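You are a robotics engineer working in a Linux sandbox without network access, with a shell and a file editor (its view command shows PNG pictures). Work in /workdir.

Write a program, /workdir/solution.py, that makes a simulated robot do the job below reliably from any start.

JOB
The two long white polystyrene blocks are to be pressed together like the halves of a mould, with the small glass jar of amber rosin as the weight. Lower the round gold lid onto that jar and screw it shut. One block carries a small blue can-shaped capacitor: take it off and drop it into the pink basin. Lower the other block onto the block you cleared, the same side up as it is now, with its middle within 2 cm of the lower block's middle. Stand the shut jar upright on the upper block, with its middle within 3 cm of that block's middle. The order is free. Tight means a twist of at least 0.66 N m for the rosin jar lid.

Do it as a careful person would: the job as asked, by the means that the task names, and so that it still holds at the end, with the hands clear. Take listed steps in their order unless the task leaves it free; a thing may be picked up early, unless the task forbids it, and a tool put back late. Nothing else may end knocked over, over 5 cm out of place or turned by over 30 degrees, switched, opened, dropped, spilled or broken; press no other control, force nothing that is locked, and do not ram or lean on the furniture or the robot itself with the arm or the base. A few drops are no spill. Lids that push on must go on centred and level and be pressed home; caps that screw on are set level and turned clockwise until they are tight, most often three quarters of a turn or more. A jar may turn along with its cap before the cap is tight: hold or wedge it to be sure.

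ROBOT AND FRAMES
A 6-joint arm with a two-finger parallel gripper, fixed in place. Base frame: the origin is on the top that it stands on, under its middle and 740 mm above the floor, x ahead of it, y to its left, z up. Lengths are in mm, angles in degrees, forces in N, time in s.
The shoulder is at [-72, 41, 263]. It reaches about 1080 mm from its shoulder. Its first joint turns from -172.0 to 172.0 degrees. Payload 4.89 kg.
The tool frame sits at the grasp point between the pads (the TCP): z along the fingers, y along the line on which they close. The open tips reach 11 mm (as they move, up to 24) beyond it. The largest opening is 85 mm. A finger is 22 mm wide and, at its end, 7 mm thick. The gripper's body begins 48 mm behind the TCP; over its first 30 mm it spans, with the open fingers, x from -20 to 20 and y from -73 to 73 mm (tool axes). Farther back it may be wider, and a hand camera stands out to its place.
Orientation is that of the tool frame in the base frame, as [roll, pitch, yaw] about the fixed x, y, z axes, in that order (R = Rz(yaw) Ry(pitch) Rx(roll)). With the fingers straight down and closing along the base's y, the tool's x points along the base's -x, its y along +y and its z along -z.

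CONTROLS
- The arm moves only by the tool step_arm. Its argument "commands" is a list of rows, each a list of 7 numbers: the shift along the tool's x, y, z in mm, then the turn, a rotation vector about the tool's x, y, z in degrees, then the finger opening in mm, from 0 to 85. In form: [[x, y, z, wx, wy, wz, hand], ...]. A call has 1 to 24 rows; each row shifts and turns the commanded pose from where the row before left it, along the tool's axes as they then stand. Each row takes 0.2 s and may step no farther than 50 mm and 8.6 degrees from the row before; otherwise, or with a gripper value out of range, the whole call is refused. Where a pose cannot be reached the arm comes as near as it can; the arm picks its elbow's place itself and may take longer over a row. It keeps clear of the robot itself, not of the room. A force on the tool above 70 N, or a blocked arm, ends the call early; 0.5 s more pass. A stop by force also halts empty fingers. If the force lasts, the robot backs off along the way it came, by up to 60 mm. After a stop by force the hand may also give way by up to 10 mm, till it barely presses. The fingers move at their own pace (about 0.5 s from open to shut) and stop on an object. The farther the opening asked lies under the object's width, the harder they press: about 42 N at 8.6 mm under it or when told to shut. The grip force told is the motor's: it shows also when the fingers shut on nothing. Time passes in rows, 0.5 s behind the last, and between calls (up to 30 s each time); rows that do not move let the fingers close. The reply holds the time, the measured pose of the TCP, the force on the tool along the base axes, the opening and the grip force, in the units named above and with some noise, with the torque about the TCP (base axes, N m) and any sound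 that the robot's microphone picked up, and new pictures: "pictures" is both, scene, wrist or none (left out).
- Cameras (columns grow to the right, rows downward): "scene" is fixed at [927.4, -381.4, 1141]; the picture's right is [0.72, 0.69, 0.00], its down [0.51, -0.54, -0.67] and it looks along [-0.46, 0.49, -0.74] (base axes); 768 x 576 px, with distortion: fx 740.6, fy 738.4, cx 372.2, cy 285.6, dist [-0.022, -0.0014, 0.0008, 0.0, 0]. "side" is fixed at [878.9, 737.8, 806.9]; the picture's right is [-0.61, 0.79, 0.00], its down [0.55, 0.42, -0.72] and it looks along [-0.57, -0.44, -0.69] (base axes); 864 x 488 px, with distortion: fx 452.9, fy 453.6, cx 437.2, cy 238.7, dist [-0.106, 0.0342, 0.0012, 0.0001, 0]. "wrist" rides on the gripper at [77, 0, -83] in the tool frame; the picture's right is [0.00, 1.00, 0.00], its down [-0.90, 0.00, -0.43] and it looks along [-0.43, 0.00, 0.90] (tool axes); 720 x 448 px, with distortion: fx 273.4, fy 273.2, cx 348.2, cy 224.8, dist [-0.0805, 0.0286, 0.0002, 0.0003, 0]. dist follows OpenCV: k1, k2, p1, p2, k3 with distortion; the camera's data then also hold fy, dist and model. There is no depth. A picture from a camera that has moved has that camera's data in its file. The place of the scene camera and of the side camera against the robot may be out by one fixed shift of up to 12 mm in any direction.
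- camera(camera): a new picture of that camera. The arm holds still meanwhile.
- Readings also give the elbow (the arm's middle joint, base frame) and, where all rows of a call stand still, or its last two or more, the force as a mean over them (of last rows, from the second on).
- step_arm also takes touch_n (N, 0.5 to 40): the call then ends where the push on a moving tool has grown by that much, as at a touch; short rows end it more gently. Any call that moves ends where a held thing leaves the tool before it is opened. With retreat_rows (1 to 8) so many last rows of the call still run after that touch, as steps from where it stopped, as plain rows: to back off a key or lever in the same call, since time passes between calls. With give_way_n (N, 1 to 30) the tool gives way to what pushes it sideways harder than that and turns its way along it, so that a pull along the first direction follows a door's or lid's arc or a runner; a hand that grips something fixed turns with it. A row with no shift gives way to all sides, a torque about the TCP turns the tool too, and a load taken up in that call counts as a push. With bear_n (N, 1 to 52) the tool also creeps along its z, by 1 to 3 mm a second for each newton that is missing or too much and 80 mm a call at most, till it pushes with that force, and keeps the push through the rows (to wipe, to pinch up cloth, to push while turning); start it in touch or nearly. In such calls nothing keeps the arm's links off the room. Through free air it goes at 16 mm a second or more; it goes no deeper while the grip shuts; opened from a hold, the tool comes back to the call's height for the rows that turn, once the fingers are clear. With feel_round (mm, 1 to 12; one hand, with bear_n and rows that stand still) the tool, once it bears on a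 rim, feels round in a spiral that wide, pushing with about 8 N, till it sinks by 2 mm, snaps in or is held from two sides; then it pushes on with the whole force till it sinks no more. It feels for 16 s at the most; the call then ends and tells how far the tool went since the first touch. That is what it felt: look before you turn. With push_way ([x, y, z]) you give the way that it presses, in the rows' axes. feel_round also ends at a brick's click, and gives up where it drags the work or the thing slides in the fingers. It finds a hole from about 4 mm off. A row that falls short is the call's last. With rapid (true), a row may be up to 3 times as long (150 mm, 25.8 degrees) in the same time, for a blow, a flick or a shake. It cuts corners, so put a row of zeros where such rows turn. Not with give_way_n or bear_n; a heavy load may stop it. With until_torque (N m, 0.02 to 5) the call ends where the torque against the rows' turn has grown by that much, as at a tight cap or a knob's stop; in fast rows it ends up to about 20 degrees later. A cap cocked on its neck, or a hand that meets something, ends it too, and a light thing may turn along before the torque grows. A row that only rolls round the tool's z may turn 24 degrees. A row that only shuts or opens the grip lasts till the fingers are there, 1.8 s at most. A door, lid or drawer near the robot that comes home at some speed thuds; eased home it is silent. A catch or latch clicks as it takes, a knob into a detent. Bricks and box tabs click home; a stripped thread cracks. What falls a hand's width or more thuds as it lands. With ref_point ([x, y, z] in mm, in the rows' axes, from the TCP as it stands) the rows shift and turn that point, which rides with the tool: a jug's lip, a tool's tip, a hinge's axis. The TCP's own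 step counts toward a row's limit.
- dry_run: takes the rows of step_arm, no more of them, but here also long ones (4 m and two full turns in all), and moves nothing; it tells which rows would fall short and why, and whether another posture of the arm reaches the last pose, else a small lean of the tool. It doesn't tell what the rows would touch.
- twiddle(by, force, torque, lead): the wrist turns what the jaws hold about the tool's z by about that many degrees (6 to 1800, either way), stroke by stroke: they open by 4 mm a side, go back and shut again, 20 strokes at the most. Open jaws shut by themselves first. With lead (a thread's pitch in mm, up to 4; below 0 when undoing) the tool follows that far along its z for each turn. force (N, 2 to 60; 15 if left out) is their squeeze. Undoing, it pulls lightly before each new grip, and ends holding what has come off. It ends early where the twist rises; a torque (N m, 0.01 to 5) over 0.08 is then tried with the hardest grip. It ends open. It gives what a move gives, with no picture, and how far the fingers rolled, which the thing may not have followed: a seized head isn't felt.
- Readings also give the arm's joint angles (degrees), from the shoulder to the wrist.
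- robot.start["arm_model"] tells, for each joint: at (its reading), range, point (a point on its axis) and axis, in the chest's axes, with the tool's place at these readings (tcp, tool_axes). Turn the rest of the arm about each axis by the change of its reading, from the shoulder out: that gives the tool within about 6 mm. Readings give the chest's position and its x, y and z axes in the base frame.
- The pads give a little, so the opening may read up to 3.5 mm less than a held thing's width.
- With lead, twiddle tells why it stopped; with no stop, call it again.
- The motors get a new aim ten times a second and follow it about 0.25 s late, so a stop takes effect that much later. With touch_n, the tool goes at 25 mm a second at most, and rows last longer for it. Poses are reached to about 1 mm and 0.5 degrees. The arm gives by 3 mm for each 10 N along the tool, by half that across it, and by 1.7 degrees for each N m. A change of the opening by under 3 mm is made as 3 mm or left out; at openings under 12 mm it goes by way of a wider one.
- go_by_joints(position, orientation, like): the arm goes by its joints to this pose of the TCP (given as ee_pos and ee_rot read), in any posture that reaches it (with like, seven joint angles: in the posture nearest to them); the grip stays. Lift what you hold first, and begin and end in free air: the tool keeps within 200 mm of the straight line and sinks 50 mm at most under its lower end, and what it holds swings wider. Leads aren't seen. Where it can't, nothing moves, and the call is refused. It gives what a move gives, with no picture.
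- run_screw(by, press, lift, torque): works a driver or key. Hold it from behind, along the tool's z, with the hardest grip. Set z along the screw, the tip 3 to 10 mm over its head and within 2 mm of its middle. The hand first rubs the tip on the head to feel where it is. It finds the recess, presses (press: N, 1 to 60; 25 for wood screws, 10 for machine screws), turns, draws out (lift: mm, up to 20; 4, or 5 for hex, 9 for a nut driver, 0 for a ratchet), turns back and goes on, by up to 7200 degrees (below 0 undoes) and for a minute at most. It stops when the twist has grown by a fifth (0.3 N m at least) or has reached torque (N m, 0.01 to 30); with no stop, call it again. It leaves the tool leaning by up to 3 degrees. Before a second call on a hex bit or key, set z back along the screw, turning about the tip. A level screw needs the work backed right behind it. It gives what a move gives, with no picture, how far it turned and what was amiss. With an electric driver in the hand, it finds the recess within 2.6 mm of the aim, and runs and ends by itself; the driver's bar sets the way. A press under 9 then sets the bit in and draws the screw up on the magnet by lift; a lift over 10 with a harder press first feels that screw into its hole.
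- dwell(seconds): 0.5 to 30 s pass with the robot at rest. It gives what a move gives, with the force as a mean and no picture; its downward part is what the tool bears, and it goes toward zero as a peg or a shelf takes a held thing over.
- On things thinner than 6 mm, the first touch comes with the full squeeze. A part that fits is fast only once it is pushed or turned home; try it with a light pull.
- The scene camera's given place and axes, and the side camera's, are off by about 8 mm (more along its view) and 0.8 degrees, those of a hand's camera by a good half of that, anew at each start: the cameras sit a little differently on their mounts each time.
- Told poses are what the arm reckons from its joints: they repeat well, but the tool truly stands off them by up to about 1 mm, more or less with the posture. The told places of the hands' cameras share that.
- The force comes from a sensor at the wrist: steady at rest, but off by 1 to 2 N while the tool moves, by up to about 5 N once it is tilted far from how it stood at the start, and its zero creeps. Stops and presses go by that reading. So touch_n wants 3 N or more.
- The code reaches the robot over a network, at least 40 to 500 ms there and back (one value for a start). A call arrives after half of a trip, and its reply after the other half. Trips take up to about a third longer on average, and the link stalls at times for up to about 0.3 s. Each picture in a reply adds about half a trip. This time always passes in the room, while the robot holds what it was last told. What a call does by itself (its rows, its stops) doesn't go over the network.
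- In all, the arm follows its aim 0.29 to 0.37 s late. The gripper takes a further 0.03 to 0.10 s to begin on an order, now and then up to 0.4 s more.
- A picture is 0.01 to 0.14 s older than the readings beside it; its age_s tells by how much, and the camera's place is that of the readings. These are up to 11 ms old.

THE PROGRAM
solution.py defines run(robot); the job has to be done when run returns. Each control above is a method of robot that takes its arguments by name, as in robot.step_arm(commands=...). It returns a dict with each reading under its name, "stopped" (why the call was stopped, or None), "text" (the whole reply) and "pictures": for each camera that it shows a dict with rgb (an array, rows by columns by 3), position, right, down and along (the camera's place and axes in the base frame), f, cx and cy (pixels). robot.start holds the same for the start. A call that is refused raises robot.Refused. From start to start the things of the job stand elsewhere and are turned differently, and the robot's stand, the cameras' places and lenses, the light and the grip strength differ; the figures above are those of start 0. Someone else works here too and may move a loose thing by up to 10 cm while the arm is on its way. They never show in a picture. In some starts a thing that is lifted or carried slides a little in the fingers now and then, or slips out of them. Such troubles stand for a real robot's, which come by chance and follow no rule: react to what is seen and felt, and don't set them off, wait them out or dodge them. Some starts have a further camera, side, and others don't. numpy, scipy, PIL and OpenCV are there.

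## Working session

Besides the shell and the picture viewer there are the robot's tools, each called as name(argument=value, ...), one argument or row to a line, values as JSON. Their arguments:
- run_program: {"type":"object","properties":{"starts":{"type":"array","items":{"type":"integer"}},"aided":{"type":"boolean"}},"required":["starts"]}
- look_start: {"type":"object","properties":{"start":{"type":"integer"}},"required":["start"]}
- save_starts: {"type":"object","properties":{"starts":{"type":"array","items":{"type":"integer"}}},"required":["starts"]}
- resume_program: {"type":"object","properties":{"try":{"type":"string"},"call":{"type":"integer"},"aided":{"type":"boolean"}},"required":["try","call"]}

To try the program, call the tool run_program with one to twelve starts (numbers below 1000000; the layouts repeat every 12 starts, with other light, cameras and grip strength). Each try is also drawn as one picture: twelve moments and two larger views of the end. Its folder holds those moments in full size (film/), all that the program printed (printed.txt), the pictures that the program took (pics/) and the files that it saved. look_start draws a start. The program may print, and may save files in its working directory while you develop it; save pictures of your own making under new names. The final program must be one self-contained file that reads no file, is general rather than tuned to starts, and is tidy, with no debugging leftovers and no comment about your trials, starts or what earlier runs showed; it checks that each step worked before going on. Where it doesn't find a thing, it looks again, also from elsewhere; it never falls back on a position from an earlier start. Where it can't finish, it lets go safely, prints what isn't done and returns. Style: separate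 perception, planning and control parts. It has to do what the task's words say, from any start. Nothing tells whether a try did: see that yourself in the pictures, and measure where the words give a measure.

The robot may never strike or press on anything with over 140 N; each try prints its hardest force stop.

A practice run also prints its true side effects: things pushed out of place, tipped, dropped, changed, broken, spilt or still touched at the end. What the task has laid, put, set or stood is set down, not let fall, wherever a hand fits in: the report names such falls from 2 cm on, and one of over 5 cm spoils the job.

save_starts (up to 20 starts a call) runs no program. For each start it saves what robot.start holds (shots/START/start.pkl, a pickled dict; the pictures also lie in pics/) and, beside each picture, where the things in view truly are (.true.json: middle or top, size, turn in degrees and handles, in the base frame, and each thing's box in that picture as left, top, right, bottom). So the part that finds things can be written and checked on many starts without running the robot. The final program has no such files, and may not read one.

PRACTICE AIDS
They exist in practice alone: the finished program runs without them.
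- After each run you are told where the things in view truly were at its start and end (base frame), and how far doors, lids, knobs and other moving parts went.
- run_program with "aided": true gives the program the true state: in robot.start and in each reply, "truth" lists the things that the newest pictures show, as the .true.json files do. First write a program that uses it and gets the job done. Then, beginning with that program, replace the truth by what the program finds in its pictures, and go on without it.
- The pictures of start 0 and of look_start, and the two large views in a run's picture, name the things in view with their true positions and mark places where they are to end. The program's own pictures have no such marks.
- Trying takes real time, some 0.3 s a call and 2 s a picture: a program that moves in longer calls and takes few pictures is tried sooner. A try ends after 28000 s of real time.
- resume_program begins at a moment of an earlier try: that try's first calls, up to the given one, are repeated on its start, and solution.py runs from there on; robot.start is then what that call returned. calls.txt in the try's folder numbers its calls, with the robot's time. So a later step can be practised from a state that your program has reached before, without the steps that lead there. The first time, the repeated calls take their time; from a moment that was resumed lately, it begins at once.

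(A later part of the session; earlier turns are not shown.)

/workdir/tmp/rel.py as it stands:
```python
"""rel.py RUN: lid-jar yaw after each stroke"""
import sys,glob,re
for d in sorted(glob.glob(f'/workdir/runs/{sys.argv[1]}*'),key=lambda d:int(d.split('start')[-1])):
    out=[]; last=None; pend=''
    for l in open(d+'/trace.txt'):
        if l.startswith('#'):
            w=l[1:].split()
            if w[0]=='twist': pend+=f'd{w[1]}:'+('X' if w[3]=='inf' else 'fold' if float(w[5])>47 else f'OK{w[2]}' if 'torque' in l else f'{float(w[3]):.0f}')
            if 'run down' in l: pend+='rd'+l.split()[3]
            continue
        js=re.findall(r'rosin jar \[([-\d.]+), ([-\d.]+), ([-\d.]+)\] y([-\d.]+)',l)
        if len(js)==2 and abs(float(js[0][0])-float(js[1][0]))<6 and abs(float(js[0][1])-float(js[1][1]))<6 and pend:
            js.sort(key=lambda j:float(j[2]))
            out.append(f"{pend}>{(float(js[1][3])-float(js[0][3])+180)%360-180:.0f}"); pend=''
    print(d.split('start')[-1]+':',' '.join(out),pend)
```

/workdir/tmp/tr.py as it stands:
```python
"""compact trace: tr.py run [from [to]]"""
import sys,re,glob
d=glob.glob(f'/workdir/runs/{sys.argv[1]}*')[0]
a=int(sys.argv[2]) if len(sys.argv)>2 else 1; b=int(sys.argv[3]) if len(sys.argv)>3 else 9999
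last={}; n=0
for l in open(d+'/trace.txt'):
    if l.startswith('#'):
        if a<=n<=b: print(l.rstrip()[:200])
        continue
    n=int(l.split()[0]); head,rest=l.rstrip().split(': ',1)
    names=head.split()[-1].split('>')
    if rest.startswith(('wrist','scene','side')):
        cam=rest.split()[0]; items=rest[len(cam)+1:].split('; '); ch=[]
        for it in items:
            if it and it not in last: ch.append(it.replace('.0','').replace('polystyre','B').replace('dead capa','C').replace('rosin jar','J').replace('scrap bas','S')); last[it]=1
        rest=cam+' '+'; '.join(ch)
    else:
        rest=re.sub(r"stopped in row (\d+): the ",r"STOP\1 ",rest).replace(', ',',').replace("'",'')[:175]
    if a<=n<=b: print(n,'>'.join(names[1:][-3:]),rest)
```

run_program(
  starts=[120,121,122,123,124,125,126,127,128,129,130,131],
  aided=true,
)

```text
start 120: the program ran to its end; ended at 295 s after 163 calls; force stops 0; side effects: none; picture: runs/035_start120/film.png
truly, at the start (base frame, mm): rosin jar middle [448.0, 497.0, 21.0], turned -136.0 degrees; dead capacitor middle [403.0, 403.0, 108.0], turned -135.0 degrees; scrap basin middle [428.0, 11.0, 52.0], turned -135.0 degrees; polystyrene packing block middle [242.0, 265.0, 45.0], turned -135.0 degrees; polystyrene packing block middle [403.0, 403.0, 45.0], turned -135.0 degrees; memory stick middle [518.0, 285.0, 35.0], turned -135.0 degrees; usb hub middle [498.0, 265.0, 9.0], turned -135.0 degrees; rosin jar lid middle [615.0, 545.0, 5.0], turned -135.0 degrees
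truly, at the end (base frame, mm): rosin jar middle [404.0, 404.0, 200.0], turned 45.0 degrees; dead capacitor middle [399.0, -5.0, 22.0], turned 107.0 degrees; scrap basin middle [428.0, 11.0, 52.0], turned -135.0 degrees; polystyrene packing block middle [404.0, 405.0, 135.0], turned -135.0 degrees; polystyrene packing block middle [403.0, 403.0, 45.0], turned -135.0 degrees; rosin jar lid middle [404.0, 404.0, 219.0], turned 62.0 degrees; memory stick middle [518.0, 285.0, 35.0], turned -135.0 degrees; usb hub middle [498.0, 265.0, 9.0], turned -135.0 degrees
truly, parts that move: up arrow key slides from 0 (shut) to 1 (open) mm: -0 at the start, -0 to -0 on the way, -0 at the end; forward arrow key slides from 0 (shut) to 1 (open) mm: -0 at the start, -0 to -0 on the way, -0 at the end; enter key slides from 0 (shut) to 1 (open) mm: -0 at the start, -0 to -0 on the way, -0 at the end; minus key slides from 0 (shut) to 1 (open) mm: -0 at the start, -0 to -0 on the way, -0 at the end; mute key slides from 0 (shut) to 1 (open) mm: -0 at the start, -0 to -0 on the way, -0 at the end; copy key slides from 0 (shut) to 1 (open) mm: -0 at the start, -0 to -0 on the way, -0 at the end; del key slides from 0 (shut) to 1 (open) mm: -0 at the start, -0 to -0 on the way, -0 at the end; close bracket key slides from 0 (shut) to 1 (open) mm: -0 at the start, -0 to -0 on the way, -0 at the end
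weigh_down: a move was cut short (stopped in row 5: the held thing left the tool; the commanded pose is now the measured one)
weigh_down: a move was cut short (stopped in row 5: the held thing left the tool; the commanded pose is now the measured one)
The job is done.

start 121: the program ran to its end; ended at 241 s after 137 calls; force stops 0; side effects: none; picture: runs/035_start121/film.png
truly, at the start (base frame, mm): rosin jar middle [197.0, 737.0, 21.0], turned 1.0 degrees; dead capacitor middle [0.0, 670.0, 108.0], turned -90.0 degrees; scrap basin middle [295.0, 410.0, 52.0], turned -90.0 degrees; polystyrene packing block middle [0.0, 410.0, 45.0], turned -90.0 degrees; polystyrene packing block middle [0.0, 670.0, 45.0], turned -90.0 degrees; memory stick middle [165.0, 668.0, 35.0], turned -90.0 degrees; usb hub middle [165.0, 640.0, 9.0], turned -90.0 degrees; black wire offcut middle [355.0, 489.0, 63.0]; old heat sink middle [259.0, 425.0, 13.0], turned -105.0 degrees
truly, at the end (base frame, mm): rosin jar middle [0.0, 668.0, 200.0], turned -132.0 degrees; dead capacitor middle [287.0, 375.0, 22.0], turned 139.0 degrees; scrap basin middle [295.0, 410.0, 52.0], turned -90.0 degrees; polystyrene packing block middle [0.0, 668.0, 135.0], turned -90.0 degrees; polystyrene packing block middle [0.0, 670.0, 45.0], turned -90.0 degrees; rosin jar lid middle [0.0, 668.0, 219.0], turned 125.0 degrees; memory stick middle [165.0, 668.0, 35.0], turned -90.0 degrees; usb hub middle [165.0, 640.0, 9.0], turned -90.0 degrees
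truly, parts that move: up arrow key slides from 0 (shut) to 1 (open) mm: -0 at the start, -0 to -0 on the way, -0 at the end; slash key slides from 0 (shut) to 1 (open) mm: -0 at the start, -0 to -0 on the way, -0 at the end; close bracket key slides from 0 (shut) to 1 (open) mm: -0 at the start, -0 to -0 on the way, -0 at the end; enter key slides from 0 (shut) to 1 (open) mm: -0 at the start, -0 to -0 on the way, -0 at the end; equals key slides from 0 (shut) to 1 (open) mm: -0 at the start, -0 to -0 on the way, -0 at the end; lamp switch slides from 0 (shut) to 12 (open) mm: 12 at the start, 12 to 12 on the way, 12 at the end; forward arrow key slides from 0 (shut) to 1 (open) mm: -0 at the start, -0 to -0 on the way, -0 at the end; quote key slides from 0 (shut) to 1 (open) mm: -0 at the start, -0 to -0 on the way, -0 at the end
The job is done.

start 122: the program ran to its end; ended at 268 s after 160 calls; force stops 0; side effects: none; picture: runs/035_start122/film.png
truly, at the start (base frame, mm): rosin jar middle [960.0, 105.0, 21.0], turned -90.0 degrees; dead capacitor middle [770.0, 0.0, 108.0], turned 180.0 degrees; scrap basin middle [510.0, -295.0, 52.0], turned 180.0 degrees; polystyrene packing block middle [419.0, 35.0, 45.0], turned -180.0 degrees; polystyrene packing block middle [770.0, 0.0, 45.0], turned -180.0 degrees; lamp switch middle [355.0, -445.0, 33.0], slid to 12.0 (shut 0.0, open 12.0); gooseneck lamp middle [430.0, -490.0, 99.0], turned 180.0 degrees; relay board middle [240.0, -270.0, 10.0], turned -180.0 degrees; sponge middle [340.0, -165.0, 16.0]; black wire offcut middle [589.0, -355.0, 63.0]
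truly, at the end (base frame, mm): rosin jar middle [768.0, 0.0, 200.0], turned 60.0 degrees; dead capacitor middle [473.0, -286.0, 22.0], turned 61.0 degrees; scrap basin middle [510.0, -295.0, 52.0], turned 180.0 degrees; polystyrene packing block middle [768.0, 0.0, 135.0], turned 180.0 degrees; polystyrene packing block middle [770.0, 0.0, 45.0], turned 180.0 degrees; rosin jar lid middle [768.0, 0.0, 219.0], turned 65.0 degrees; memory stick middle [768.0, -165.0, 35.0], turned 180.0 degrees; usb hub middle [740.0, -165.0, 9.0], turned 180.0 degrees
truly, parts that move: lamp switch slides from 0 (shut) to 12 (open) mm: 12 at the start, 12 to 12 on the way, 12 at the end; enter key slides from 0 (shut) to 1 (open) mm: -0 at the start, -0 to -0 on the way, -0 at the end; up arrow key slides from 0 (shut) to 1 (open) mm: -0 at the start, -0 to -0 on the way, -0 at the end; slash key slides from 0 (shut) to 1 (open) mm: -0 at the start, -0 to -0 on the way, -0 at the end; close bracket key slides from 0 (shut) to 1 (open) mm: -0 at the start, -0 to -0 on the way, -0 at the end; equals key slides from 0 (shut) to 1 (open) mm: -0 at the start, -0 to -0 on the way, -0 at the end; forward arrow key slides from 0 (shut) to 1 (open) mm: -0 at the start, -0 to -0 on the way, -0 at the end; quote key slides from 0 (shut) to 1 (open) mm: -0 at the start, -0 to -0 on the way, -0 at the end
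tighten: the lid does not sit level on the jar
The job is done.

start 123: the program ran to its end; ended at 299 s after 169 calls; force stops 8, the hardest at 86 N; side effects: none; picture: runs/035_start123/film.png
truly, at the start (base frame, mm): rosin jar middle [421.0, 481.0, 21.0], turned -50.0 degrees; dead capacitor middle [368.0, 368.0, 108.0], turned -135.0 degrees; scrap basin middle [392.0, -24.0, 52.0], turned -135.0 degrees; polystyrene packing block middle [263.0, 287.0, 45.0], turned -135.0 degrees; polystyrene packing block middle [368.0, 368.0, 45.0], turned -135.0 degrees; memory stick middle [483.0, 250.0, 35.0], turned -135.0 degrees; rosin jar lid middle [580.0, 509.0, 5.0], turned -135.0 degrees; usb hub middle [463.0, 230.0, 9.0], turned -135.0 degrees
truly, at the end (base frame, mm): rosin jar middle [368.0, 367.0, 200.0], turned 95.0 degrees; dead capacitor middle [362.0, -39.0, 22.0], turned 105.0 degrees; scrap basin middle [392.0, -24.0, 52.0], turned -135.0 degrees; polystyrene packing block middle [368.0, 369.0, 135.0], turned -135.0 degrees; polystyrene packing block middle [368.0, 368.0, 45.0], turned -135.0 degrees; rosin jar lid middle [368.0, 367.0, 219.0], turned 13.0 degrees; memory stick middle [483.0, 250.0, 35.0], turned -135.0 degrees; usb hub middle [463.0, 230.0, 9.0], turned -135.0 degrees
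truly, parts that move: enter key slides from 0 (shut) to 1 (open) mm: -0 at the start, -0 to -0 on the way, -0 at the end; up arrow key slides from 0 (shut) to 1 (open) mm: -0 at the start, -0 to -0 on the way, -0 at the end; slash key slides from 0 (shut) to 1 (open) mm: -0 at the start, -0 to -0 on the way, -0 at the end; close bracket key slides from 0 (shut) to 1 (open) mm: -0 at the start, -0 to -0 on the way, -0 at the end; equals key slides from 0 (shut) to 1 (open) mm: -0 at the start, -0 to -0 on the way, -0 at the end; lamp switch slides from 0 (shut) to 12 (open) mm: 12 at the start, 12 to 12 on the way, 12 at the end; forward arrow key slides from 0 (shut) to 1 (open) mm: -0 at the start, -0 to -0 on the way, -0 at the end; quote key slides from 0 (shut) to 1 (open) mm: -0 at the start, -0 to -0 on the way, -0 at the end
tighten: the jar turns along before the lid is tight
The job is done.

start 124: the program ran to its end; ended at 204 s after 99 calls; force stops 0; side effects: none; picture: runs/035_start124/film.png
truly, at the start (base frame, mm): rosin jar middle [469.0, 533.0, 21.0], turned -53.0 degrees; dead capacitor middle [368.0, 368.0, 108.0], turned -135.0 degrees; scrap basin middle [392.0, -24.0, 52.0], turned -135.0 degrees; polystyrene packing block middle [276.0, 286.0, 45.0], turned -135.0 degrees; polystyrene packing block middle [368.0, 368.0, 45.0], turned -135.0 degrees; memory stick middle [483.0, 250.0, 35.0], turned -135.0 degrees; rosin jar lid middle [580.0, 509.0, 5.0], turned -135.0 degrees; usb hub middle [463.0, 230.0, 9.0], turned -135.0 degrees
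truly, at the end (base frame, mm): rosin jar middle [367.0, 367.0, 200.0], turned -83.0 degrees; dead capacitor middle [360.0, -40.0, 22.0], turned 102.0 degrees; scrap basin middle [392.0, -24.0, 52.0], turned -135.0 degrees; polystyrene packing block middle [367.0, 367.0, 135.0], turned -136.0 degrees; polystyrene packing block middle [368.0, 368.0, 45.0], turned -135.0 degrees; rosin jar lid middle [367.0, 367.0, 219.0], turned -154.0 degrees; memory stick middle [483.0, 250.0, 35.0], turned -135.0 degrees; usb hub middle [463.0, 230.0, 9.0], turned -135.0 degrees
truly, parts that move: up arrow key slides from 0 (shut) to 1 (open) mm: -0 at the start, -0 to -0 on the way, -0 at the end; slash key slides from 0 (shut) to 1 (open) mm: -0 at the start, -0 to -0 on the way, -0 at the end; close bracket key slides from 0 (shut) to 1 (open) mm: -0 at the start, -0 to -0 on the way, -0 at the end; enter key slides from 0 (shut) to 1 (open) mm: -0 at the start, -0 to -0 on the way, -0 at the end; equals key slides from 0 (shut) to 1 (open) mm: -0 at the start, -0 to -0 on the way, -0 at the end; forward arrow key slides from 0 (shut) to 1 (open) mm: -0 at the start, -0 to -0 on the way, -0 at the end; lamp switch slides from 0 (shut) to 12 (open) mm: 12 at the start, 12 to 12 on the way, 12 at the end; quote key slides from 0 (shut) to 1 (open) mm: -0 at the start, -0 to -0 on the way, -0 at the end
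The job is done.

start 125: the program ran to its end; ended at 230 s after 121 calls; force stops 0; side effects: none; picture: runs/035_start125/film.png
truly, at the start (base frame, mm): rosin jar middle [786.0, 93.0, 21.0], turned 1.0 degrees; dead capacitor middle [670.0, 0.0, 108.0], turned 180.0 degrees; scrap basin middle [410.0, -295.0, 52.0], turned 180.0 degrees; polystyrene packing block middle [460.0, 4.0, 45.0], turned -180.0 degrees; polystyrene packing block middle [670.0, 0.0, 45.0], turned -180.0 degrees
truly, at the end (base frame, mm): rosin jar middle [786.0, 93.0, 21.0], turned 1.0 degrees; dead capacitor middle [375.0, -285.0, 22.0], turned 62.0 degrees; scrap basin middle [410.0, -295.0, 52.0], turned 180.0 degrees; polystyrene packing block middle [460.0, 4.0, 45.0], turned -180.0 degrees; polystyrene packing block middle [670.0, 0.0, 45.0], turned 180.0 degrees; rosin jar lid middle [921.0, -51.0, 5.0], turned -179.0 degrees; reversing camera lead middle [924.0, -283.0, 4.0]; up arrow key middle [968.0, -296.0, 14.0], slid to -0.0 (shut 0.0, open 1.0); enter key middle [984.0, -295.0, 14.0], slid to -0.0 (shut 0.0, open 1.0); memory stick middle [668.0, -165.0, 35.0], turned 180.0 degrees; slash key middle [962.0, -304.0, 14.0], slid to -0.0 (shut 0.0, open 1.0); forward arrow key middle [977.0, -302.0, 14.0], slid to -0.0 (shut 0.0, open 1.0); close bracket key middle [957.0, -312.0, 14.0], slid to -0.0 (shut 0.0, open 1.0); quote key middle [972.0, -310.0, 14.0], slid to -0.0 (shut 0.0, open 1.0); back arrow key middle [986.0, -309.0, 14.0], slid to -0.0 (shut 0.0, open 1.0); del key middle [1001.0, -307.0, 14.0], slid to -0.0 (shut 0.0, open 1.0)
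truly, parts that move: enter key slides from 0 (shut) to 1 (open) mm: -0 at the start, -0 to -0 on the way, -0 at the end; up arrow key slides from 0 (shut) to 1 (open) mm: -0 at the start, -0 to -0 on the way, -0 at the end; slash key slides from 0 (shut) to 1 (open) mm: -0 at the start, -0 to -0 on the way, -0 at the end; close bracket key slides from 0 (shut) to 1 (open) mm: -0 at the start, -0 to -0 on the way, -0 at the end; equals key slides from 0 (shut) to 1 (open) mm: -0 at the start, -0 to -0 on the way, -0 at the end; lamp switch slides from 0 (shut) to 12 (open) mm: 12 at the start, 12 to 12 on the way, 12 at the end; forward arrow key slides from 0 (shut) to 1 (open) mm: -0 at the start, -0 to -0 on the way, -0 at the end; quote key slides from 0 (shut) to 1 (open) mm: -0 at the start, -0 to -0 on the way, -0 at the end
put_lid_on: the jar is not where it was
put_lid_on: the jar is not where it was
put_lid_on: the jar is not where it was
put_lid_on: the jar is not where it was
Not done: putting the lid on the jar; screwing the lid tight; stacking the blocks; standing the jar on the blocks.

start 126: the program ran to its end; ended at 269 s after 154 calls; force stops 2, the hardest at 72 N; side effects: none; picture: runs/035_start126/film.png
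truly, at the start (base frame, mm): rosin jar middle [459.0, 583.0, 21.0], turned -142.0 degrees; dead capacitor middle [403.0, 403.0, 108.0], turned -135.0 degrees; scrap basin middle [428.0, 11.0, 52.0], turned -135.0 degrees; polystyrene packing block middle [271.0, 255.0, 45.0], turned -135.0 degrees; polystyrene packing block middle [403.0, 403.0, 45.0], turned -135.0 degrees; memory stick middle [518.0, 285.0, 35.0], turned -135.0 degrees; usb hub middle [499.0, 265.0, 9.0], turned -135.0 degrees; touch screen middle [677.0, 195.0, 25.0], turned -139.0 degrees; black wire offcut middle [526.0, 24.0, 63.0]; hub cable middle [532.0, 85.0, 7.0]; screen cable middle [585.0, 74.0, 7.0]; touch screen cable middle [594.0, 59.0, 11.0]; reversing camera lead middle [783.0, 382.0, 4.0]; rosin jar lid middle [615.0, 544.0, 5.0], turned -135.0 degrees; old heat sink middle [413.0, 47.0, 13.0], turned -150.0 degrees; key strip wire middle [766.0, 127.0, 3.0]
truly, at the end (base frame, mm): rosin jar middle [404.0, 404.0, 200.0], turned 96.0 degrees; dead capacitor middle [395.0, -3.0, 22.0], turned 103.0 degrees; scrap basin middle [428.0, 11.0, 52.0], turned -135.0 degrees; polystyrene packing block middle [404.0, 403.0, 135.0], turned -135.0 degrees; polystyrene packing block middle [403.0, 403.0, 45.0], turned -135.0 degrees; rosin jar lid middle [404.0, 404.0, 219.0], turned 104.0 degrees; memory stick middle [518.0, 285.0, 35.0], turned -135.0 degrees; usb hub middle [499.0, 265.0, 9.0], turned -135.0 degrees
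truly, parts that move: up arrow key slides from 0 (shut) to 1 (open) mm: -0 at the start, -0 to -0 on the way, -0 at the end; slash key slides from 0 (shut) to 1 (open) mm: -0 at the start, -0 to -0 on the way, -0 at the end; close bracket key slides from 0 (shut) to 1 (open) mm: -0 at the start, -0 to -0 on the way, -0 at the end; enter key slides from 0 (shut) to 1 (open) mm: -0 at the start, -0 to -0 on the way, -0 at the end; equals key slides from 0 (shut) to 1 (open) mm: -0 at the start, -0 to -0 on the way, -0 at the end; lamp switch slides from 0 (shut) to 12 (open) mm: 12 at the start, 12 to 12 on the way, 12 at the end; forward arrow key slides from 0 (shut) to 1 (open) mm: -0 at the start, -0 to -0 on the way, -0 at the end; quote key slides from 0 (shut) to 1 (open) mm: -0 at the start, -0 to -0 on the way, -0 at the end
put_lid_on: a move was cut short (stopped in row 5: the held thing left the tool; the commanded pose is now the measured one)
weigh_down: a move was cut short (stopped in row 6: the held thing left the tool; the commanded pose is now the measured one)
The job is done.

start 127: the program ran to its end; ended at 253 s after 134 calls; force stops 0; side effects: none; picture: runs/035_start127/film.png
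truly, at the start (base frame, mm): rosin jar middle [590.0, -715.0, 21.0], turned 136.0 degrees; dead capacitor middle [544.0, -544.0, 108.0], turned 135.0 degrees; scrap basin middle [152.0, -569.0, 52.0], turned 135.0 degrees; polystyrene packing block middle [301.0, -234.0, 45.0], turned 135.0 degrees; polystyrene packing block middle [544.0, -544.0, 45.0], turned 135.0 degrees; gooseneck lamp middle [-43.0, -650.0, 99.0], turned 135.0 degrees; lamp switch middle [-64.0, -566.0, 33.0], slid to 12.0 (shut 0.0, open 12.0); black wire offcut middle [165.0, -668.0, 63.0]; relay board middle [-21.0, -361.0, 10.0], turned 135.0 degrees; scrap circuit board middle [152.0, -600.0, 9.0], turned 160.0 degrees; sponge middle [124.0, -357.0, 16.0]; old heat sink middle [188.0, -554.0, 13.0], turned 120.0 degrees; battery charger switch middle [-233.0, -569.0, 17.0], slid to 0.0 (shut 0.0, open 12.0); battery charger middle [-255.0, -615.0, 31.0], turned 135.0 degrees; reel of solder wire middle [-226.0, -382.0, 13.0], turned 135.0 degrees; sound jack plug middle [81.0, -782.0, 40.0], turned 123.0 degrees
truly, at the end (base frame, mm): rosin jar middle [635.0, -640.0, 21.0], turned 136.0 degrees; dead capacitor middle [136.0, -539.0, 22.0], turned 18.0 degrees; scrap basin middle [152.0, -569.0, 52.0], turned 135.0 degrees; polystyrene packing block middle [301.0, -234.0, 45.0], turned 135.0 degrees; polystyrene packing block middle [544.0, -544.0, 45.0], turned 135.0 degrees; rosin jar lid middle [688.0, -760.0, 5.0], turned 135.0 degrees; reversing camera lead middle [523.0, -924.0, 4.0]; up arrow key middle [546.0, -964.0, 14.0], slid to -0.0 (shut 0.0, open 1.0); enter key middle [558.0, -975.0, 14.0], slid to -0.0 (shut 0.0, open 1.0); slash key middle [536.0, -966.0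, 14.0], slid to -0.0 (shut 0.0, open 1.0); forward arrow key middle [548.0, -975.0, 14.0], slid to -0.0 (shut 0.0, open 1.0); memory stick middle [426.0, -660.0, 35.0], turned 135.0 degrees; close bracket key middle [527.0, -968.0, 14.0], slid to -0.0 (shut 0.0, open 1.0); quote key middle [538.0, -977.0, 14.0], slid to -0.0 (shut 0.0, open 1.0); back arrow key middle [550.0, -986.0, 14.0], slid to -0.0 (shut 0.0, open 1.0); del key middle [562.0, -996.0, 14.0], slid to -0.0 (shut 0.0, open 1.0)
truly, parts that move: lamp switch slides from 0 (shut) to 12 (open) mm: 12 at the start, 12 to 12 on the way, 12 at the end; battery charger switch slides from 0 (shut) to 12 (open) mm: 0 at the start, 0 to 0 on the way, 0 at the end; enter key slides from 0 (shut) to 1 (open) mm: -0 at the start, -0 to -0 on the way, -0 at the end; up arrow key slides from 0 (shut) to 1 (open) mm: -0 at the start, -0 to -0 on the way, -0 at the end; slash key slides from 0 (shut) to 1 (open) mm: -0 at the start, -0 to -0 on the way, -0 at the end; close bracket key slides from 0 (shut) to 1 (open) mm: -0 at the start, -0 to -0 on the way, -0 at the end; equals key slides from 0 (shut) to 1 (open) mm: -0 at the start, -0 to -0 on the way, -0 at the end; forward arrow key slides from 0 (shut) to 1 (open) mm: -0 at the start, -0 to -0 on the way, -0 at the end
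put_lid_on: there is no room to set the lid down
put_lid_on: there is no room to set the lid down
put_lid_on: there is no room to set the lid down
put_lid_on: there is no room to set the lid down
Not done: putting the lid on the jar; screwing the lid tight; stacking the blocks; standing the jar on the blocks.

start 128: the program ran to its end; ended at 243 s after 122 calls; force stops 0; side effects: none; picture: runs/035_start128/film.png
truly, at the start (base frame, mm): rosin jar middle [563.0, 404.0, 21.0], turned -124.0 degrees; dead capacitor middle [368.0, 368.0, 108.0], turned -135.0 degrees; scrap basin middle [392.0, -24.0, 52.0], turned -135.0 degrees; polystyrene packing block middle [269.0, 301.0, 45.0], turned -135.0 degrees; polystyrene packing block middle [368.0, 368.0, 45.0], turned -135.0 degrees
truly, at the end (base frame, mm): rosin jar middle [369.0, 367.0, 200.0], turned 128.0 degrees; dead capacitor middle [360.0, -41.0, 22.0], turned 107.0 degrees; scrap basin middle [392.0, -24.0, 52.0], turned -135.0 degrees; polystyrene packing block middle [367.0, 368.0, 135.0], turned -136.0 degrees; polystyrene packing block middle [368.0, 368.0, 45.0], turned -135.0 degrees; rosin jar lid middle [369.0, 367.0, 219.0], turned 118.0 degrees; memory stick middle [483.0, 250.0, 35.0], turned -135.0 degrees; usb hub middle [463.0, 230.0, 9.0], turned -135.0 degrees
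truly, parts that move: up arrow key slides from 0 (shut) to 1 (open) mm: -0 at the start, -0 to -0 on the way, -0 at the end; slash key slides from 0 (shut) to 1 (open) mm: -0 at the start, -0 to -0 on the way, -0 at the end; close bracket key slides from 0 (shut) to 1 (open) mm: -0 at the start, -0 to -0 on the way, -0 at the end; enter key slides from 0 (shut) to 1 (open) mm: -0 at the start, -0 to -0 on the way, -0 at the end; equals key slides from 0 (shut) to 1 (open) mm: -0 at the start, -0 to -0 on the way, -0 at the end; lamp switch slides from 0 (shut) to 12 (open) mm: 12 at the start, 12 to 12 on the way, 12 at the end; forward arrow key slides from 0 (shut) to 1 (open) mm: -0 at the start, -0 to -0 on the way, -0 at the end; quote key slides from 0 (shut) to 1 (open) mm: -0 at the start, -0 to -0 on the way, -0 at the end
The job is done.

start 129: the program ran to its end; ended at 204 s after 108 calls; force stops 0; side effects: none; picture: runs/035_start129/film.png
truly, at the start (base frame, mm): rosin jar middle [813.0, 58.0, 21.0], turned 81.0 degrees; dead capacitor middle [570.0, 0.0, 108.0], turned 180.0 degrees; scrap basin middle [310.0, -295.0, 52.0], turned 180.0 degrees; polystyrene packing block middle [424.0, 7.0, 45.0], turned -180.0 degrees; polystyrene packing block middle [570.0, 0.0, 45.0], turned -180.0 degrees; black wire offcut middle [389.0, -355.0, 63.0]; scrap circuit board middle [332.0, -317.0, 9.0], turned -155.0 degrees; old heat sink middle [325.0, -259.0, 13.0], turned 165.0 degrees; gooseneck lamp middle [230.0, -490.0, 99.0], turned 180.0 degrees; sound jack plug middle [410.0, -496.0, 40.0], turned 168.0 degrees; hub cable middle [436.0, -316.0, 7.0]; screen power plug middle [399.0, -496.0, 28.0], turned 168.0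 degrees; touch screen cable middle [462.0, -379.0, 11.0]; keyboard receiver plug middle [431.0, -502.0, 36.0], turned 168.0 degrees; screen cable middle [466.0, -362.0, 7.0]; hub usb plug middle [433.0, -491.0, 28.0], turned 168.0 degrees
truly, at the end (base frame, mm): rosin jar middle [570.0, 0.0, 200.0], turned -26.0 degrees; dead capacitor middle [277.0, -286.0, 22.0], turned 62.0 degrees; scrap basin middle [310.0, -295.0, 52.0], turned 180.0 degrees; polystyrene packing block middle [570.0, 1.0, 135.0], turned -180.0 degrees; polystyrene packing block middle [570.0, 0.0, 45.0], turned 180.0 degrees; rosin jar lid middle [570.0, 0.0, 219.0], turned 111.0 degrees; memory stick middle [568.0, -165.0, 35.0], turned 180.0 degrees; usb hub middle [540.0, -165.0, 9.0], turned 180.0 degrees
truly, parts that move: enter key slides from 0 (shut) to 1 (open) mm: -0 at the start, -0 to -0 on the way, -0 at the end; up arrow key slides from 0 (shut) to 1 (open) mm: -0 at the start, -0 to -0 on the way, -0 at the end; slash key slides from 0 (shut) to 1 (open) mm: -0 at the start, -0 to -0 on the way, -0 at the end; close bracket key slides from 0 (shut) to 1 (open) mm: -0 at the start, -0 to -0 on the way, -0 at the end; equals key slides from 0 (shut) to 1 (open) mm: -0 at the start, -0 to -0 on the way, -0 at the end; lamp switch slides from 0 (shut) to 12 (open) mm: 12 at the start, 12 to 12 on the way, 12 at the end; del key slides from 0 (shut) to 1 (open) mm: -0 at the start, -0 to -0 on the way, -0 at the end; space key slides from 0 (shut) to 1 (open) mm: -0 at the start, -0 to -0 on the way, -0 at the end
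The job is done.

start 130: the program ran to its end; ended at 236 s after 135 calls; force stops 0; side effects: none; picture: runs/035_start130/film.png
truly, at the start (base frame, mm): rosin jar middle [113.0, 644.0, 21.0], turned 175.0 degrees; dead capacitor middle [0.0, 520.0, 108.0], turned -90.0 degrees; scrap basin middle [295.0, 260.0, 52.0], turned -90.0 degrees; polystyrene packing block middle [2.0, 435.0, 45.0], turned -90.0 degrees; polystyrene packing block middle [0.0, 520.0, 45.0], turned -90.0 degrees; black wire offcut middle [355.0, 339.0, 63.0]; touch screen usb plug middle [496.0, 404.0, 34.0], turned -102.0 degrees; sound jack plug middle [496.0, 360.0, 40.0], turned -102.0 degrees; keyboard receiver plug middle [502.0, 380.0, 36.0], turned -102.0 degrees; screen plug middle [502.0, 435.0, 30.0], turned -102.0 degrees; hub usb plug middle [491.0, 383.0, 28.0], turned -102.0 degrees; screen power plug middle [496.0, 348.0, 28.0], turned -102.0 degrees; touch screen cable middle [379.0, 412.0, 11.0]; screen cable middle [362.0, 416.0, 7.0]; processor fan middle [606.0, 457.0, 50.0], turned to -0.0 degrees (shut 0.0, open 360.0); flat box of solder wire middle [491.0, 402.0, 9.0], turned -109.0 degrees
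truly, at the end (base frame, mm): rosin jar middle [1.0, 518.0, 200.0], turned 83.0 degrees; dead capacitor middle [285.0, 225.0, 22.0], turned 151.0 degrees; scrap basin middle [295.0, 260.0, 52.0], turned -90.0 degrees; polystyrene packing block middle [0.0, 519.0, 135.0], turned -90.0 degrees; polystyrene packing block middle [0.0, 520.0, 45.0], turned -90.0 degrees; rosin jar lid middle [1.0, 518.0, 219.0], turned -175.0 degrees; memory stick middle [165.0, 518.0, 35.0], turned -90.0 degrees; usb hub middle [165.0, 490.0, 9.0], turned -90.0 degrees
truly, parts that move: processor fan turns from 0 (shut) to 360 (open) degrees: -0 at the start, -0 to -0 on the way, -0 at the end; up arrow key slides from 0 (shut) to 1 (open) mm: -0 at the start, -0 to -0 on the way, -0 at the end; slash key slides from 0 (shut) to 1 (open) mm: -0 at the start, -0 to -0 on the way, -0 at the end; enter key slides from 0 (shut) to 1 (open) mm: -0 at the start, -0 to -0 on the way, -0 at the end; forward arrow key slides from 0 (shut) to 1 (open) mm: -0 at the start, -0 to -0 on the way, -0 at the end; quote key slides from 0 (shut) to 1 (open) mm: -0 at the start, -0 to -0 on the way, -0 at the end; close bracket key slides from 0 (shut) to 1 (open) mm: -0 at the start, -0 to -0 on the way, -0 at the end; equals key slides from 0 (shut) to 1 (open) mm: -0 at the start, -0 to -0 on the way, -0 at the end
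The job is done.

start 131: the program ran to its end; ended at 235 s after 139 calls; force stops 0; side effects: none; picture: runs/035_start131/film.png
truly, at the start (base frame, mm): rosin jar middle [791.0, -95.0, 21.0], turned -179.0 degrees; dead capacitor middle [670.0, 0.0, 108.0], turned 180.0 degrees; scrap basin middle [410.0, -295.0, 52.0], turned 180.0 degrees; polystyrene packing block middle [466.0, 27.0, 45.0], turned -180.0 degrees; polystyrene packing block middle [670.0, 0.0, 45.0], turned -180.0 degrees; black wire offcut middle [489.0, -355.0, 63.0]; hub cable middle [536.0, -316.0, 7.0]; touch screen cable middle [562.0, -379.0, 11.0]; screen cable middle [566.0, -362.0, 7.0]; sound jack plug middle [510.0, -496.0, 40.0], turned 168.0 degrees; memory stick middle [668.0, -165.0, 35.0], turned 180.0 degrees; scrap circuit board middle [432.0, -317.0, 9.0], turned -155.0 degrees; touch screen usb plug middle [554.0, -496.0, 34.0], turned 168.0 degrees; old heat sink middle [425.0, -259.0, 13.0], turned 165.0 degrees; keyboard receiver plug middle [531.0, -502.0, 36.0], turned 168.0 degrees; hub usb plug middle [533.0, -491.0, 28.0], turned 168.0 degrees
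truly, at the end (base frame, mm): rosin jar middle [672.0, 1.0, 200.0], turned -8.0 degrees; dead capacitor middle [378.0, -284.0, 22.0], turned 58.0 degrees; scrap basin middle [410.0, -295.0, 52.0], turned 180.0 degrees; polystyrene packing block middle [671.0, 0.0, 135.0], turned 180.0 degrees; polystyrene packing block middle [670.0, 0.0, 45.0], turned 180.0 degrees; rosin jar lid middle [672.0, 1.0, 219.0], turned -6.0 degrees; memory stick middle [668.0, -165.0, 35.0], turned 180.0 degrees; usb hub middle [640.0, -165.0, 9.0], turned 180.0 degrees
truly, parts that move: up arrow key slides from 0 (shut) to 1 (open) mm: -0 at the start, -0 to -0 on the way, -0 at the end; slash key slides from 0 (shut) to 1 (open) mm: -0 at the start, -0 to -0 on the way, -0 at the end; close bracket key slides from 0 (shut) to 1 (open) mm: -0 at the start, -0 to -0 on the way, -0 at the end; enter key slides from 0 (shut) to 1 (open) mm: -0 at the start, -0 to -0 on the way, -0 at the end; equals key slides from 0 (shut) to 1 (open) mm: -0 at the start, -0 to -0 on the way, -0 at the end; lamp switch slides from 0 (shut) to 12 (open) mm: 12 at the start, 12 to 12 on the way, 12 at the end; open bracket key slides from 0 (shut) to 1 (open) mm: -0 at the start, -0 to -0 on the way, -0 at the end; minus key slides from 0 (shut) to 1 (open) mm: -0 at the start, -0 to -0 on the way, -0 at the end
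The job is done.
```

```bash
cd /workdir; python tmp/sum.py 035; python tmp/rel.py 035
```

```text
120: cal 0.94 | litter 3820.0 4148.0 | lid on [-0.6 0.3 4.5] | feel:ok | lid on [-2.5 -2.3 -1.1] | run down 97 -2.0 | tw 67/0.69 66/0.64 OK0.72 | stack 1.9 | @134 Weigh_down: a move was cut short (stopped in row 5: the held thing left the tool; the commanded pose is  | @145 Weigh_down: a move was cut short (stopped in row 5: the held thing left the tool; the commanded pose is  | end 0.6 180.0 1.1 | @163 The job is done.
121: cal 0.92 | litter 3780.0 4100.0 | lid on [-0.7 0.2 0. ] | run down 111 -1.3 | tw 65/0.40 68/0.38 OK0.72 | stack 2.4 | end 0.1 180.0 2.3 | @137 The job is done.
122: cal 0.93 | litter 3628.0 3912.0 | lid on [ 0.2 -0.2 0.1] | run down 109 -1.8 | tw 65/0.69 | @103 Tighten: the lid does not sit level on the jar | top -1.4 | tw 65/0.64 | top -1.4 | tw 67/0.58 | top -1.5 | tw OK0.72 | stack 2.2 | end 0.0 180.0 1.9 | @160 The job is done.
123: cal 0.95 | litter 3764.0 4160.0 | lid on [0. 0.2 4.7] | feel:ok | lid on [-2.4 -1. -0.8] | run down 85 -1.8 | tw 6/-0.04 46/0.03 X X X X X X X | @112 Tighten: the jar turns along before the lid is tight | tw 60/0.15 X OK0.72 | stack 0.8 | end 1.6 180.0 1.0 | @169 The job is done.
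124: cal 0.96 | litter 3816.0 4152.0 | lid on [-0.8 0.1 4.8] | feel:ok | lid on [-0.7 -1.4 -1. ] | run down 87 -2.2 | tw OK0.72 | stack 1.6 | end 0.6 180.0 1.9 | @99 The job is done.
125: cal 0.94 | litter 3652.0 3976.0 | @49 Put_lid_on: the jar is not where it was | @70 Put_lid_on: the jar is not where it was | @89 Put_lid_on: the jar is not where it was | @111 Put_lid_on: the jar is not where it was | @121 Not done: putting the lid on the jar; screwing the lid tight; stacking the blocks; standing the jar on t
126: cal 0.96 | litter 3832.0 4148.0 | @53 Put_lid_on: a move was cut short (stopped in row 5: the held thing left the tool; the commanded pose is  | lid on [-0.2 0.8 5.2] | feel: | lid on [ 3.6 3.3 -0.6] | run down 87 -1.4 | tw 6/-0.07 60/0.01 X X OK0.69 | stack 0.2 | @136 Weigh_down: a move was cut short (stopped in row 6: the held thing left the tool; the commanded pose is  | end 1.2 180.0 0.5 | @154 The job is done.
127: cal 0.92 | litter 3748.0 3956.0 | @72 Put_lid_on: there is no room to set the lid down | @91 Put_lid_on: there is no room to set the lid down | @110 Put_lid_on: there is no room to set the lid down | @126 Put_lid_on: there is no room to set the lid down | @134 Not done: putting the lid on the jar; screwing the lid tight; stacking the blocks; standing the jar on t
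128: cal 0.95 | litter 3796.0 4068.0 | lid on [-0.3 -0.2 -0.1] | run down 84 -1.0 | tw 65/0.33 OK0.72 | stack 1.5 | end 1.4 180.0 1.9 | @122 The job is done.
129: cal 0.95 | litter 3796.0 4132.0 | lid on [0.3 0. 5.4] | feel: | lid on [ 3.7 -0.3 -0.5] | run down 86 -1.5 | tw 65/0.66 OK0.72 | stack 1.4 | end 0.2 180.0 1.3 | @108 The job is done.
130: cal 0.93 | litter 3828.0 4148.0 | lid on [-0.4 0.1 5.3] | feel:ok | lid on [ 0.2 -1.6 -0.3] | run down 112 -1.1 | tw 4/-0.05 67/0.63 OK0.72 | stack 1.5 | end 0.6 180.0 1.5 | @135 The job is done.
131: cal 0.94 | litter 3700.0 4060.0 | lid on [0.3 0.5 5.4] | feel:ok | lid on [-0.7 0.7 0. ] | run down 84 -1.2 | tw 66/0.64 68/0.65 65/0.63 OK0.72 | stack 0.8 | end 1.2 180.0 0.8 | @139 The job is done.
120: rd97>34 d32.9:67>18 d33.2:66>17 d33.8:OK0.72>17 
121: rd111>-86 d36.6:65>-101 d37.7:68>-103 d37.3:OK0.72>-103 
122: rd109>23 d38.5:65>7 d38.5:65>7 d40.1:67>6 d40.5:OK0.72>6 
123: rd85>-58 d29.0:6>-63 d29.0:46>-76 d40.6:X>-81 d39.1:X>-82 d37.8:X>-82 d36.4:X>-81 d35.2:X>-82 d33.9:X>-81 d32.7:X>-82 d29.5:60>-82 d33.1:X>-81 d31.9:OK0.72>-81 
124: rd87>-53 d31.6:OK0.72>-71 
125:  
126: rd87>25 d33.0:6>16 d33.0:60>9 d36.8:X>9 d35.5:X>8 d34.3:OK0.69>7 
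127:  
128: rd84>8 d29.7:65>-9 d31.0:OK0.72>-10 
129: rd86>155 d34.8:65>137 d36.0:OK0.72>138 
130: rd112>118 d31.2:4>115 d31.2:67>101 d31.6:OK0.72>102 
131: rd84>19 d34.6:66>4 d35.2:68>3 d34.7:65>3 d36.2:OK0.72>2 
```

```bash
cd /workdir && for s in 123 126 130; do grep -h -B2 "#   twist" runs/035_start$s/trace.txt | grep -v "top\|--" | head -4 | cut -c1-260 | sed 's/.*press_and_twist: //'; done; echo; python tmp/tr.py 035_start122 97 104 | cut -c1-190; echo; python tmp/tr.py 035_start120 130 149 | cut -c1-190; echo;  python tmp/tr.py 035_start126 51 57 | cut -c1-190;  python tmp/tr.py 035_start126 134 140 | cut -c1-190
```

```text
#   twist 29.0 0.72 6.4 -0.04 31.7 row 5: the held thing left th
t=126.1 n=7 {'until_torque': 0.72, 'rapid': True} p=[426.1, 482.9, 58.1] r=[179.7, 0.1, -173.9] F=[2.5, 3.2, 46.3] Tz=0.03 o=46.3/21.7 
#   twist 29.0 0.72 46.3 0.03 46.3 
#   twist 40.6 0.72 inf -0.01 31.9 row 5: the force on the tool 
#   twist 33.0 0.72 6.1 -0.07 34.7 row 5: the held thing left th
t=158.8 n=7 {'until_torque': 0.72, 'rapid': True} p=[465.3, 593.0, 62.6] r=[-180.0, 0.2, -168.9] F=[0.2, 1.6, 60.5] Tz=0.01 o=41.1/22.2 
#   twist 33.0 0.72 60.5 0.01 41.1 
#   twist 36.8 0.72 inf 0.0 32.3 row 7: the force on the tool 
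#   twist 31.2 0.72 3.8 -0.05 35.6 row 5: the held thing left th
t=164.4 n=7 {'until_torque': 0.72, 'rapid': True} p=[24.5, 667.8, 65.3] r=[179.7, 0.1, -131.3] F=[1.0, -0.6, 66.7] Tz=0.63 o=36.9/16.7 
#   twist 31.2 0.72 66.7 0.63 36.9 
#   twist 31.6 0.72 5.4 0.0 33.5 row 7: the torque grew by the

97 twist_lid>press_and_twist t=166.2 n=7 {until_torque: 0.72,rapid: True} p=[914.6,22.0,64.0] r=[-179.8,0.5,140.1] F=[-2.3,-0.8,65.4] Tz=0.69 o=36.5/17.3
#   twist 38.5 0.72 65.4 0.69 36.5
98 twist_lid>press_and_twist t=167.6 n=3  p=[910.7,23.3,78.8] r=[-179.9,0.2,138.6] F=[-0.5,-0.1,0.2] Tz=0.0 o=35.6/0.0 STOP3 held thing left the tool; th
99 examine>travel>move t=170.1 n=9  p=[910.8,23.2,144.3] r=[179.9,-0.2,-157.4] F=[-0.9,-0.1,-0.5] Tz=0.0 o=85.3/0.0
100 twist_lid>examine>view wrist J [914, 19, 21] y-162 t0; J [914, 19, 39] y-155 t0
101 twist_lid>move t=171.7 n=3  p=[912.3,18.3,75.6] r=[-179.9,0.0,-157.9] F=[-1.0,-0.4,0.2] Tz=0.0 o=47.2/0.0
102 twist_lid>settle>move t=172.6 n=1  p=[912.2,18.6,74.6] r=[-179.9,0.0,-157.9] F=[-0.7,-0.1,0.5] Tz=0.01 o=47.2/0.1
103 twist_lid>feel_down t=174.7 n=7 {touch_n: 4.0} p=[911.4,17.5,63.4] r=[-179.9,0.0,-157.9] F=[-1.6,-0.3,4.5] Tz=0.02 o=47.2/0.4
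#   PRINT tighten: the lid does not sit level on the jar
104 move t=176.6 n=6  p=[910.5,17.2,267.3] r=[179.8,0.4,-157.4] F=[-0.5,0.1,0.0] Tz=0.0 o=47.2/0.0

130 take>examine>view wrist 
131 take>travel>move t=241.3 n=2  p=[474.5,585.0,86.3] r=[179.8,0.0,-134.8] F=[0.4,0.5,0.5] Tz=0.0 o=84.7/0.1
132 take>feel_down t=245.6 n=17 {touch_n: 4.0} p=[475.3,584.7,23.8] r=[-179.8,0.0,-135.1] F=[0.0,0.5,0.8] Tz=0.0 o=84.7/0.0
133 grip>set_opening>rest t=247.2 n=3  p=[475.4,584.6,23.8] r=[-179.8,0.0,-135.1] F=[-0.1,0.3,0.5] Tz=0.0 o=63.1/23.8
134 examine>travel>move t=248.7 n=12  p=[475.1,584.0,135.1] r=[-179.8,0.1,-135.1] F=[0.3,0.3,-0.1] Tz=-0.02 o=54.7/0.1 STOP5 held thing left the tool; th
#   PRINT weigh_down: a move was cut short (stopped in row 5: the held thing left the tool; the commanded pose is now the measured one)
135 rest t=250.2 n=3  p=[475.3,584.2,135.3] r=[-179.7,0.0,-135.1] F=[0.2,0.7,-0.3] Tz=-0.01 o=54.7/0.0
136 move t=251.8 n=4  p=[474.8,583.9,269.8] r=[-179.7,0.1,-135.1] F=[0.0,0.9,-0.4] Tz=-0.03 o=54.7/0.1
137 take>set_opening>rest t=253.4 n=3  p=[474.9,583.8,270.1] r=[179.8,0.1,-135.1] F=[-0.3,1.1,-0.4] Tz=-0.02 o=85.1/0.0
138 search>travel>move t=254.4 n=1  p=[475.6,584.3,279.8] r=[-179.7,0.0,-136.1] F=[0.5,0.3,-0.4] Tz=-0.03 o=85.1/0.0
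139 examine>search>view wrist J [474, 582, 21] y45 t0; J [474, 582, 39] y62 t0
140 examine>travel>move t=256.6 n=4  p=[474.7,582.8,143.4] r=[179.7,0.1,-135.0] F=[0.2,0.6,0.1] Tz=0.01 o=85.1/0.0
141 take>examine>view wrist 
142 take>travel>move t=258.2 n=2  p=[475.5,583.5,87.2] r=[-179.8,-0.4,-135.0] F=[0.3,0.9,0.3] Tz=0.0 o=85.1/0.1
143 take>feel_down t=262.4 n=17 {touch_n: 4.0} p=[475.9,584.0,24.8] r=[179.7,0.2,-135.0] F=[-0.2,0.9,0.6] Tz=0.02 o=85.1/0.1
144 grip>set_opening>rest t=264.6 n=3  p=[475.8,584.1,24.1] r=[179.8,0.2,-135.0] F=[0.0,0.6,0.3] Tz=0.0 o=62.3/23.5
145 examine>travel>move t=266.4 n=12  p=[475.4,583.3,156.0] r=[-179.8,0.5,-135.0] F=[0.3,1.4,0.4] Tz=-0.01 o=54.7/0.0 STOP5 held thing left the tool; th
#   PRINT weigh_down: a move was cut short (stopped in row 5: the held thing left the tool; the commanded pose is now the measured one)
146 rest t=267.8 n=3  p=[475.4,583.3,156.1] r=[-179.8,0.4,-135.0] F=[0.3,1.6,0.4] Tz=-0.01 o=54.7/0.0
147 move t=269.2 n=3  p=[475.2,583.3,270.3] r=[-179.8,0.5,-135.0] F=[0.2,0.8,-0.3] Tz=-0.02 o=54.7/0.0
148 take>set_opening>rest t=271.0 n=3  p=[475.2,583.3,270.0] r=[-179.8,0.5,-135.0] F=[0.4,1.2,0.1] Tz=-0.02 o=85.1/0.1
149 search>travel>move t=272.0 n=1  p=[474.9,583.4,280.1] r=[179.6,0.0,-136.0] F=[-0.3,0.7,-0.6] Tz=-0.01 o=85.1/0.0

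51 reach_round_lid>rise>move t=84.2 n=1  p=[615.1,545.4,20.6] r=[179.7,-0.1,-149.8] F=[-0.3,0.0,-0.2] Tz=0.01 o=68.0/0.1
52 grip>set_opening>rest t=86.3 n=3  p=[615.0,545.3,20.8] r=[179.7,-0.1,-149.9] F=[-0.2,0.2,-0.1] Tz=0.0 o=56.8/43.4
53 examine>travel>move t=87.6 n=18  p=[602.0,552.5,109.4] r=[-179.7,0.2,-142.8] F=[-0.3,0.7,0.0] Tz=0.02 o=45.9/0.2 STOP5 held thing left the tool; th
#   PRINT put_lid_on: a move was cut short (stopped in row 5: the held thing left the tool; the commanded pose is now the measured one)
54 rest t=88.9 n=3  p=[601.8,552.5,109.0] r=[-179.7,0.1,-142.8] F=[-0.1,0.1,-0.3] Tz=-0.01 o=49.0/0.0
55 move t=90.6 n=5  p=[601.5,552.6,270.6] r=[179.9,0.2,-142.8] F=[0.4,0.4,-0.9] Tz=0.0 o=49.0/0.0
56 examine>travel>move t=92.9 n=4  p=[459.8,584.2,210.6] r=[-179.7,0.2,-135.1] F=[-0.1,0.4,-0.2] Tz=-0.01 o=49.0/0.0
57 examine_from_above>examine>view wrist J [613, 544, 5] y-149 t0
134 take>feel_down t=231.5 n=17 {touch_n: 4.0} p=[465.3,600.4,24.5] r=[-180.0,-0.1,-74.7] F=[0.0,0.2,0.1] Tz=0.02 o=85.3/0.1
135 grip>set_opening>rest t=233.5 n=3  p=[465.2,600.4,24.8] r=[-180.0,-0.1,-74.7] F=[-0.2,0.3,0.2] Tz=0.0 o=62.9/43.5
136 examine>travel>move t=235.3 n=15  p=[464.6,601.1,186.0] r=[-179.8,0.0,-74.7] F=[-0.2,0.5,-0.2] Tz=0.01 o=55.8/0.0 STOP6 held thing left the tool; th
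#   PRINT weigh_down: a move was cut short (stopped in row 6: the held thing left the tool; the commanded pose is now the measured one)
137 rest t=236.6 n=3  p=[464.7,601.2,185.9] r=[-179.9,0.0,-74.7] F=[-0.1,0.6,-0.5] Tz=0.0 o=55.1/0.1
138 move t=237.8 n=3  p=[464.0,600.9,269.9] r=[-179.8,0.0,-74.7] F=[-0.3,0.5,-0.8] Tz=0.01 o=55.1/0.0
139 take>set_opening>rest t=239.3 n=3  p=[464.1,600.9,269.8] r=[-179.8,0.0,-74.7] F=[-0.4,0.2,-0.5] Tz=0.01 o=85.3/0.1
140 search>travel>move t=241.6 n=8  p=[464.8,601.1,280.2] r=[180.0,0.1,-134.9] F=[-0.1,0.9,-0.1] Tz=0.0 o=85.3/0.1
```

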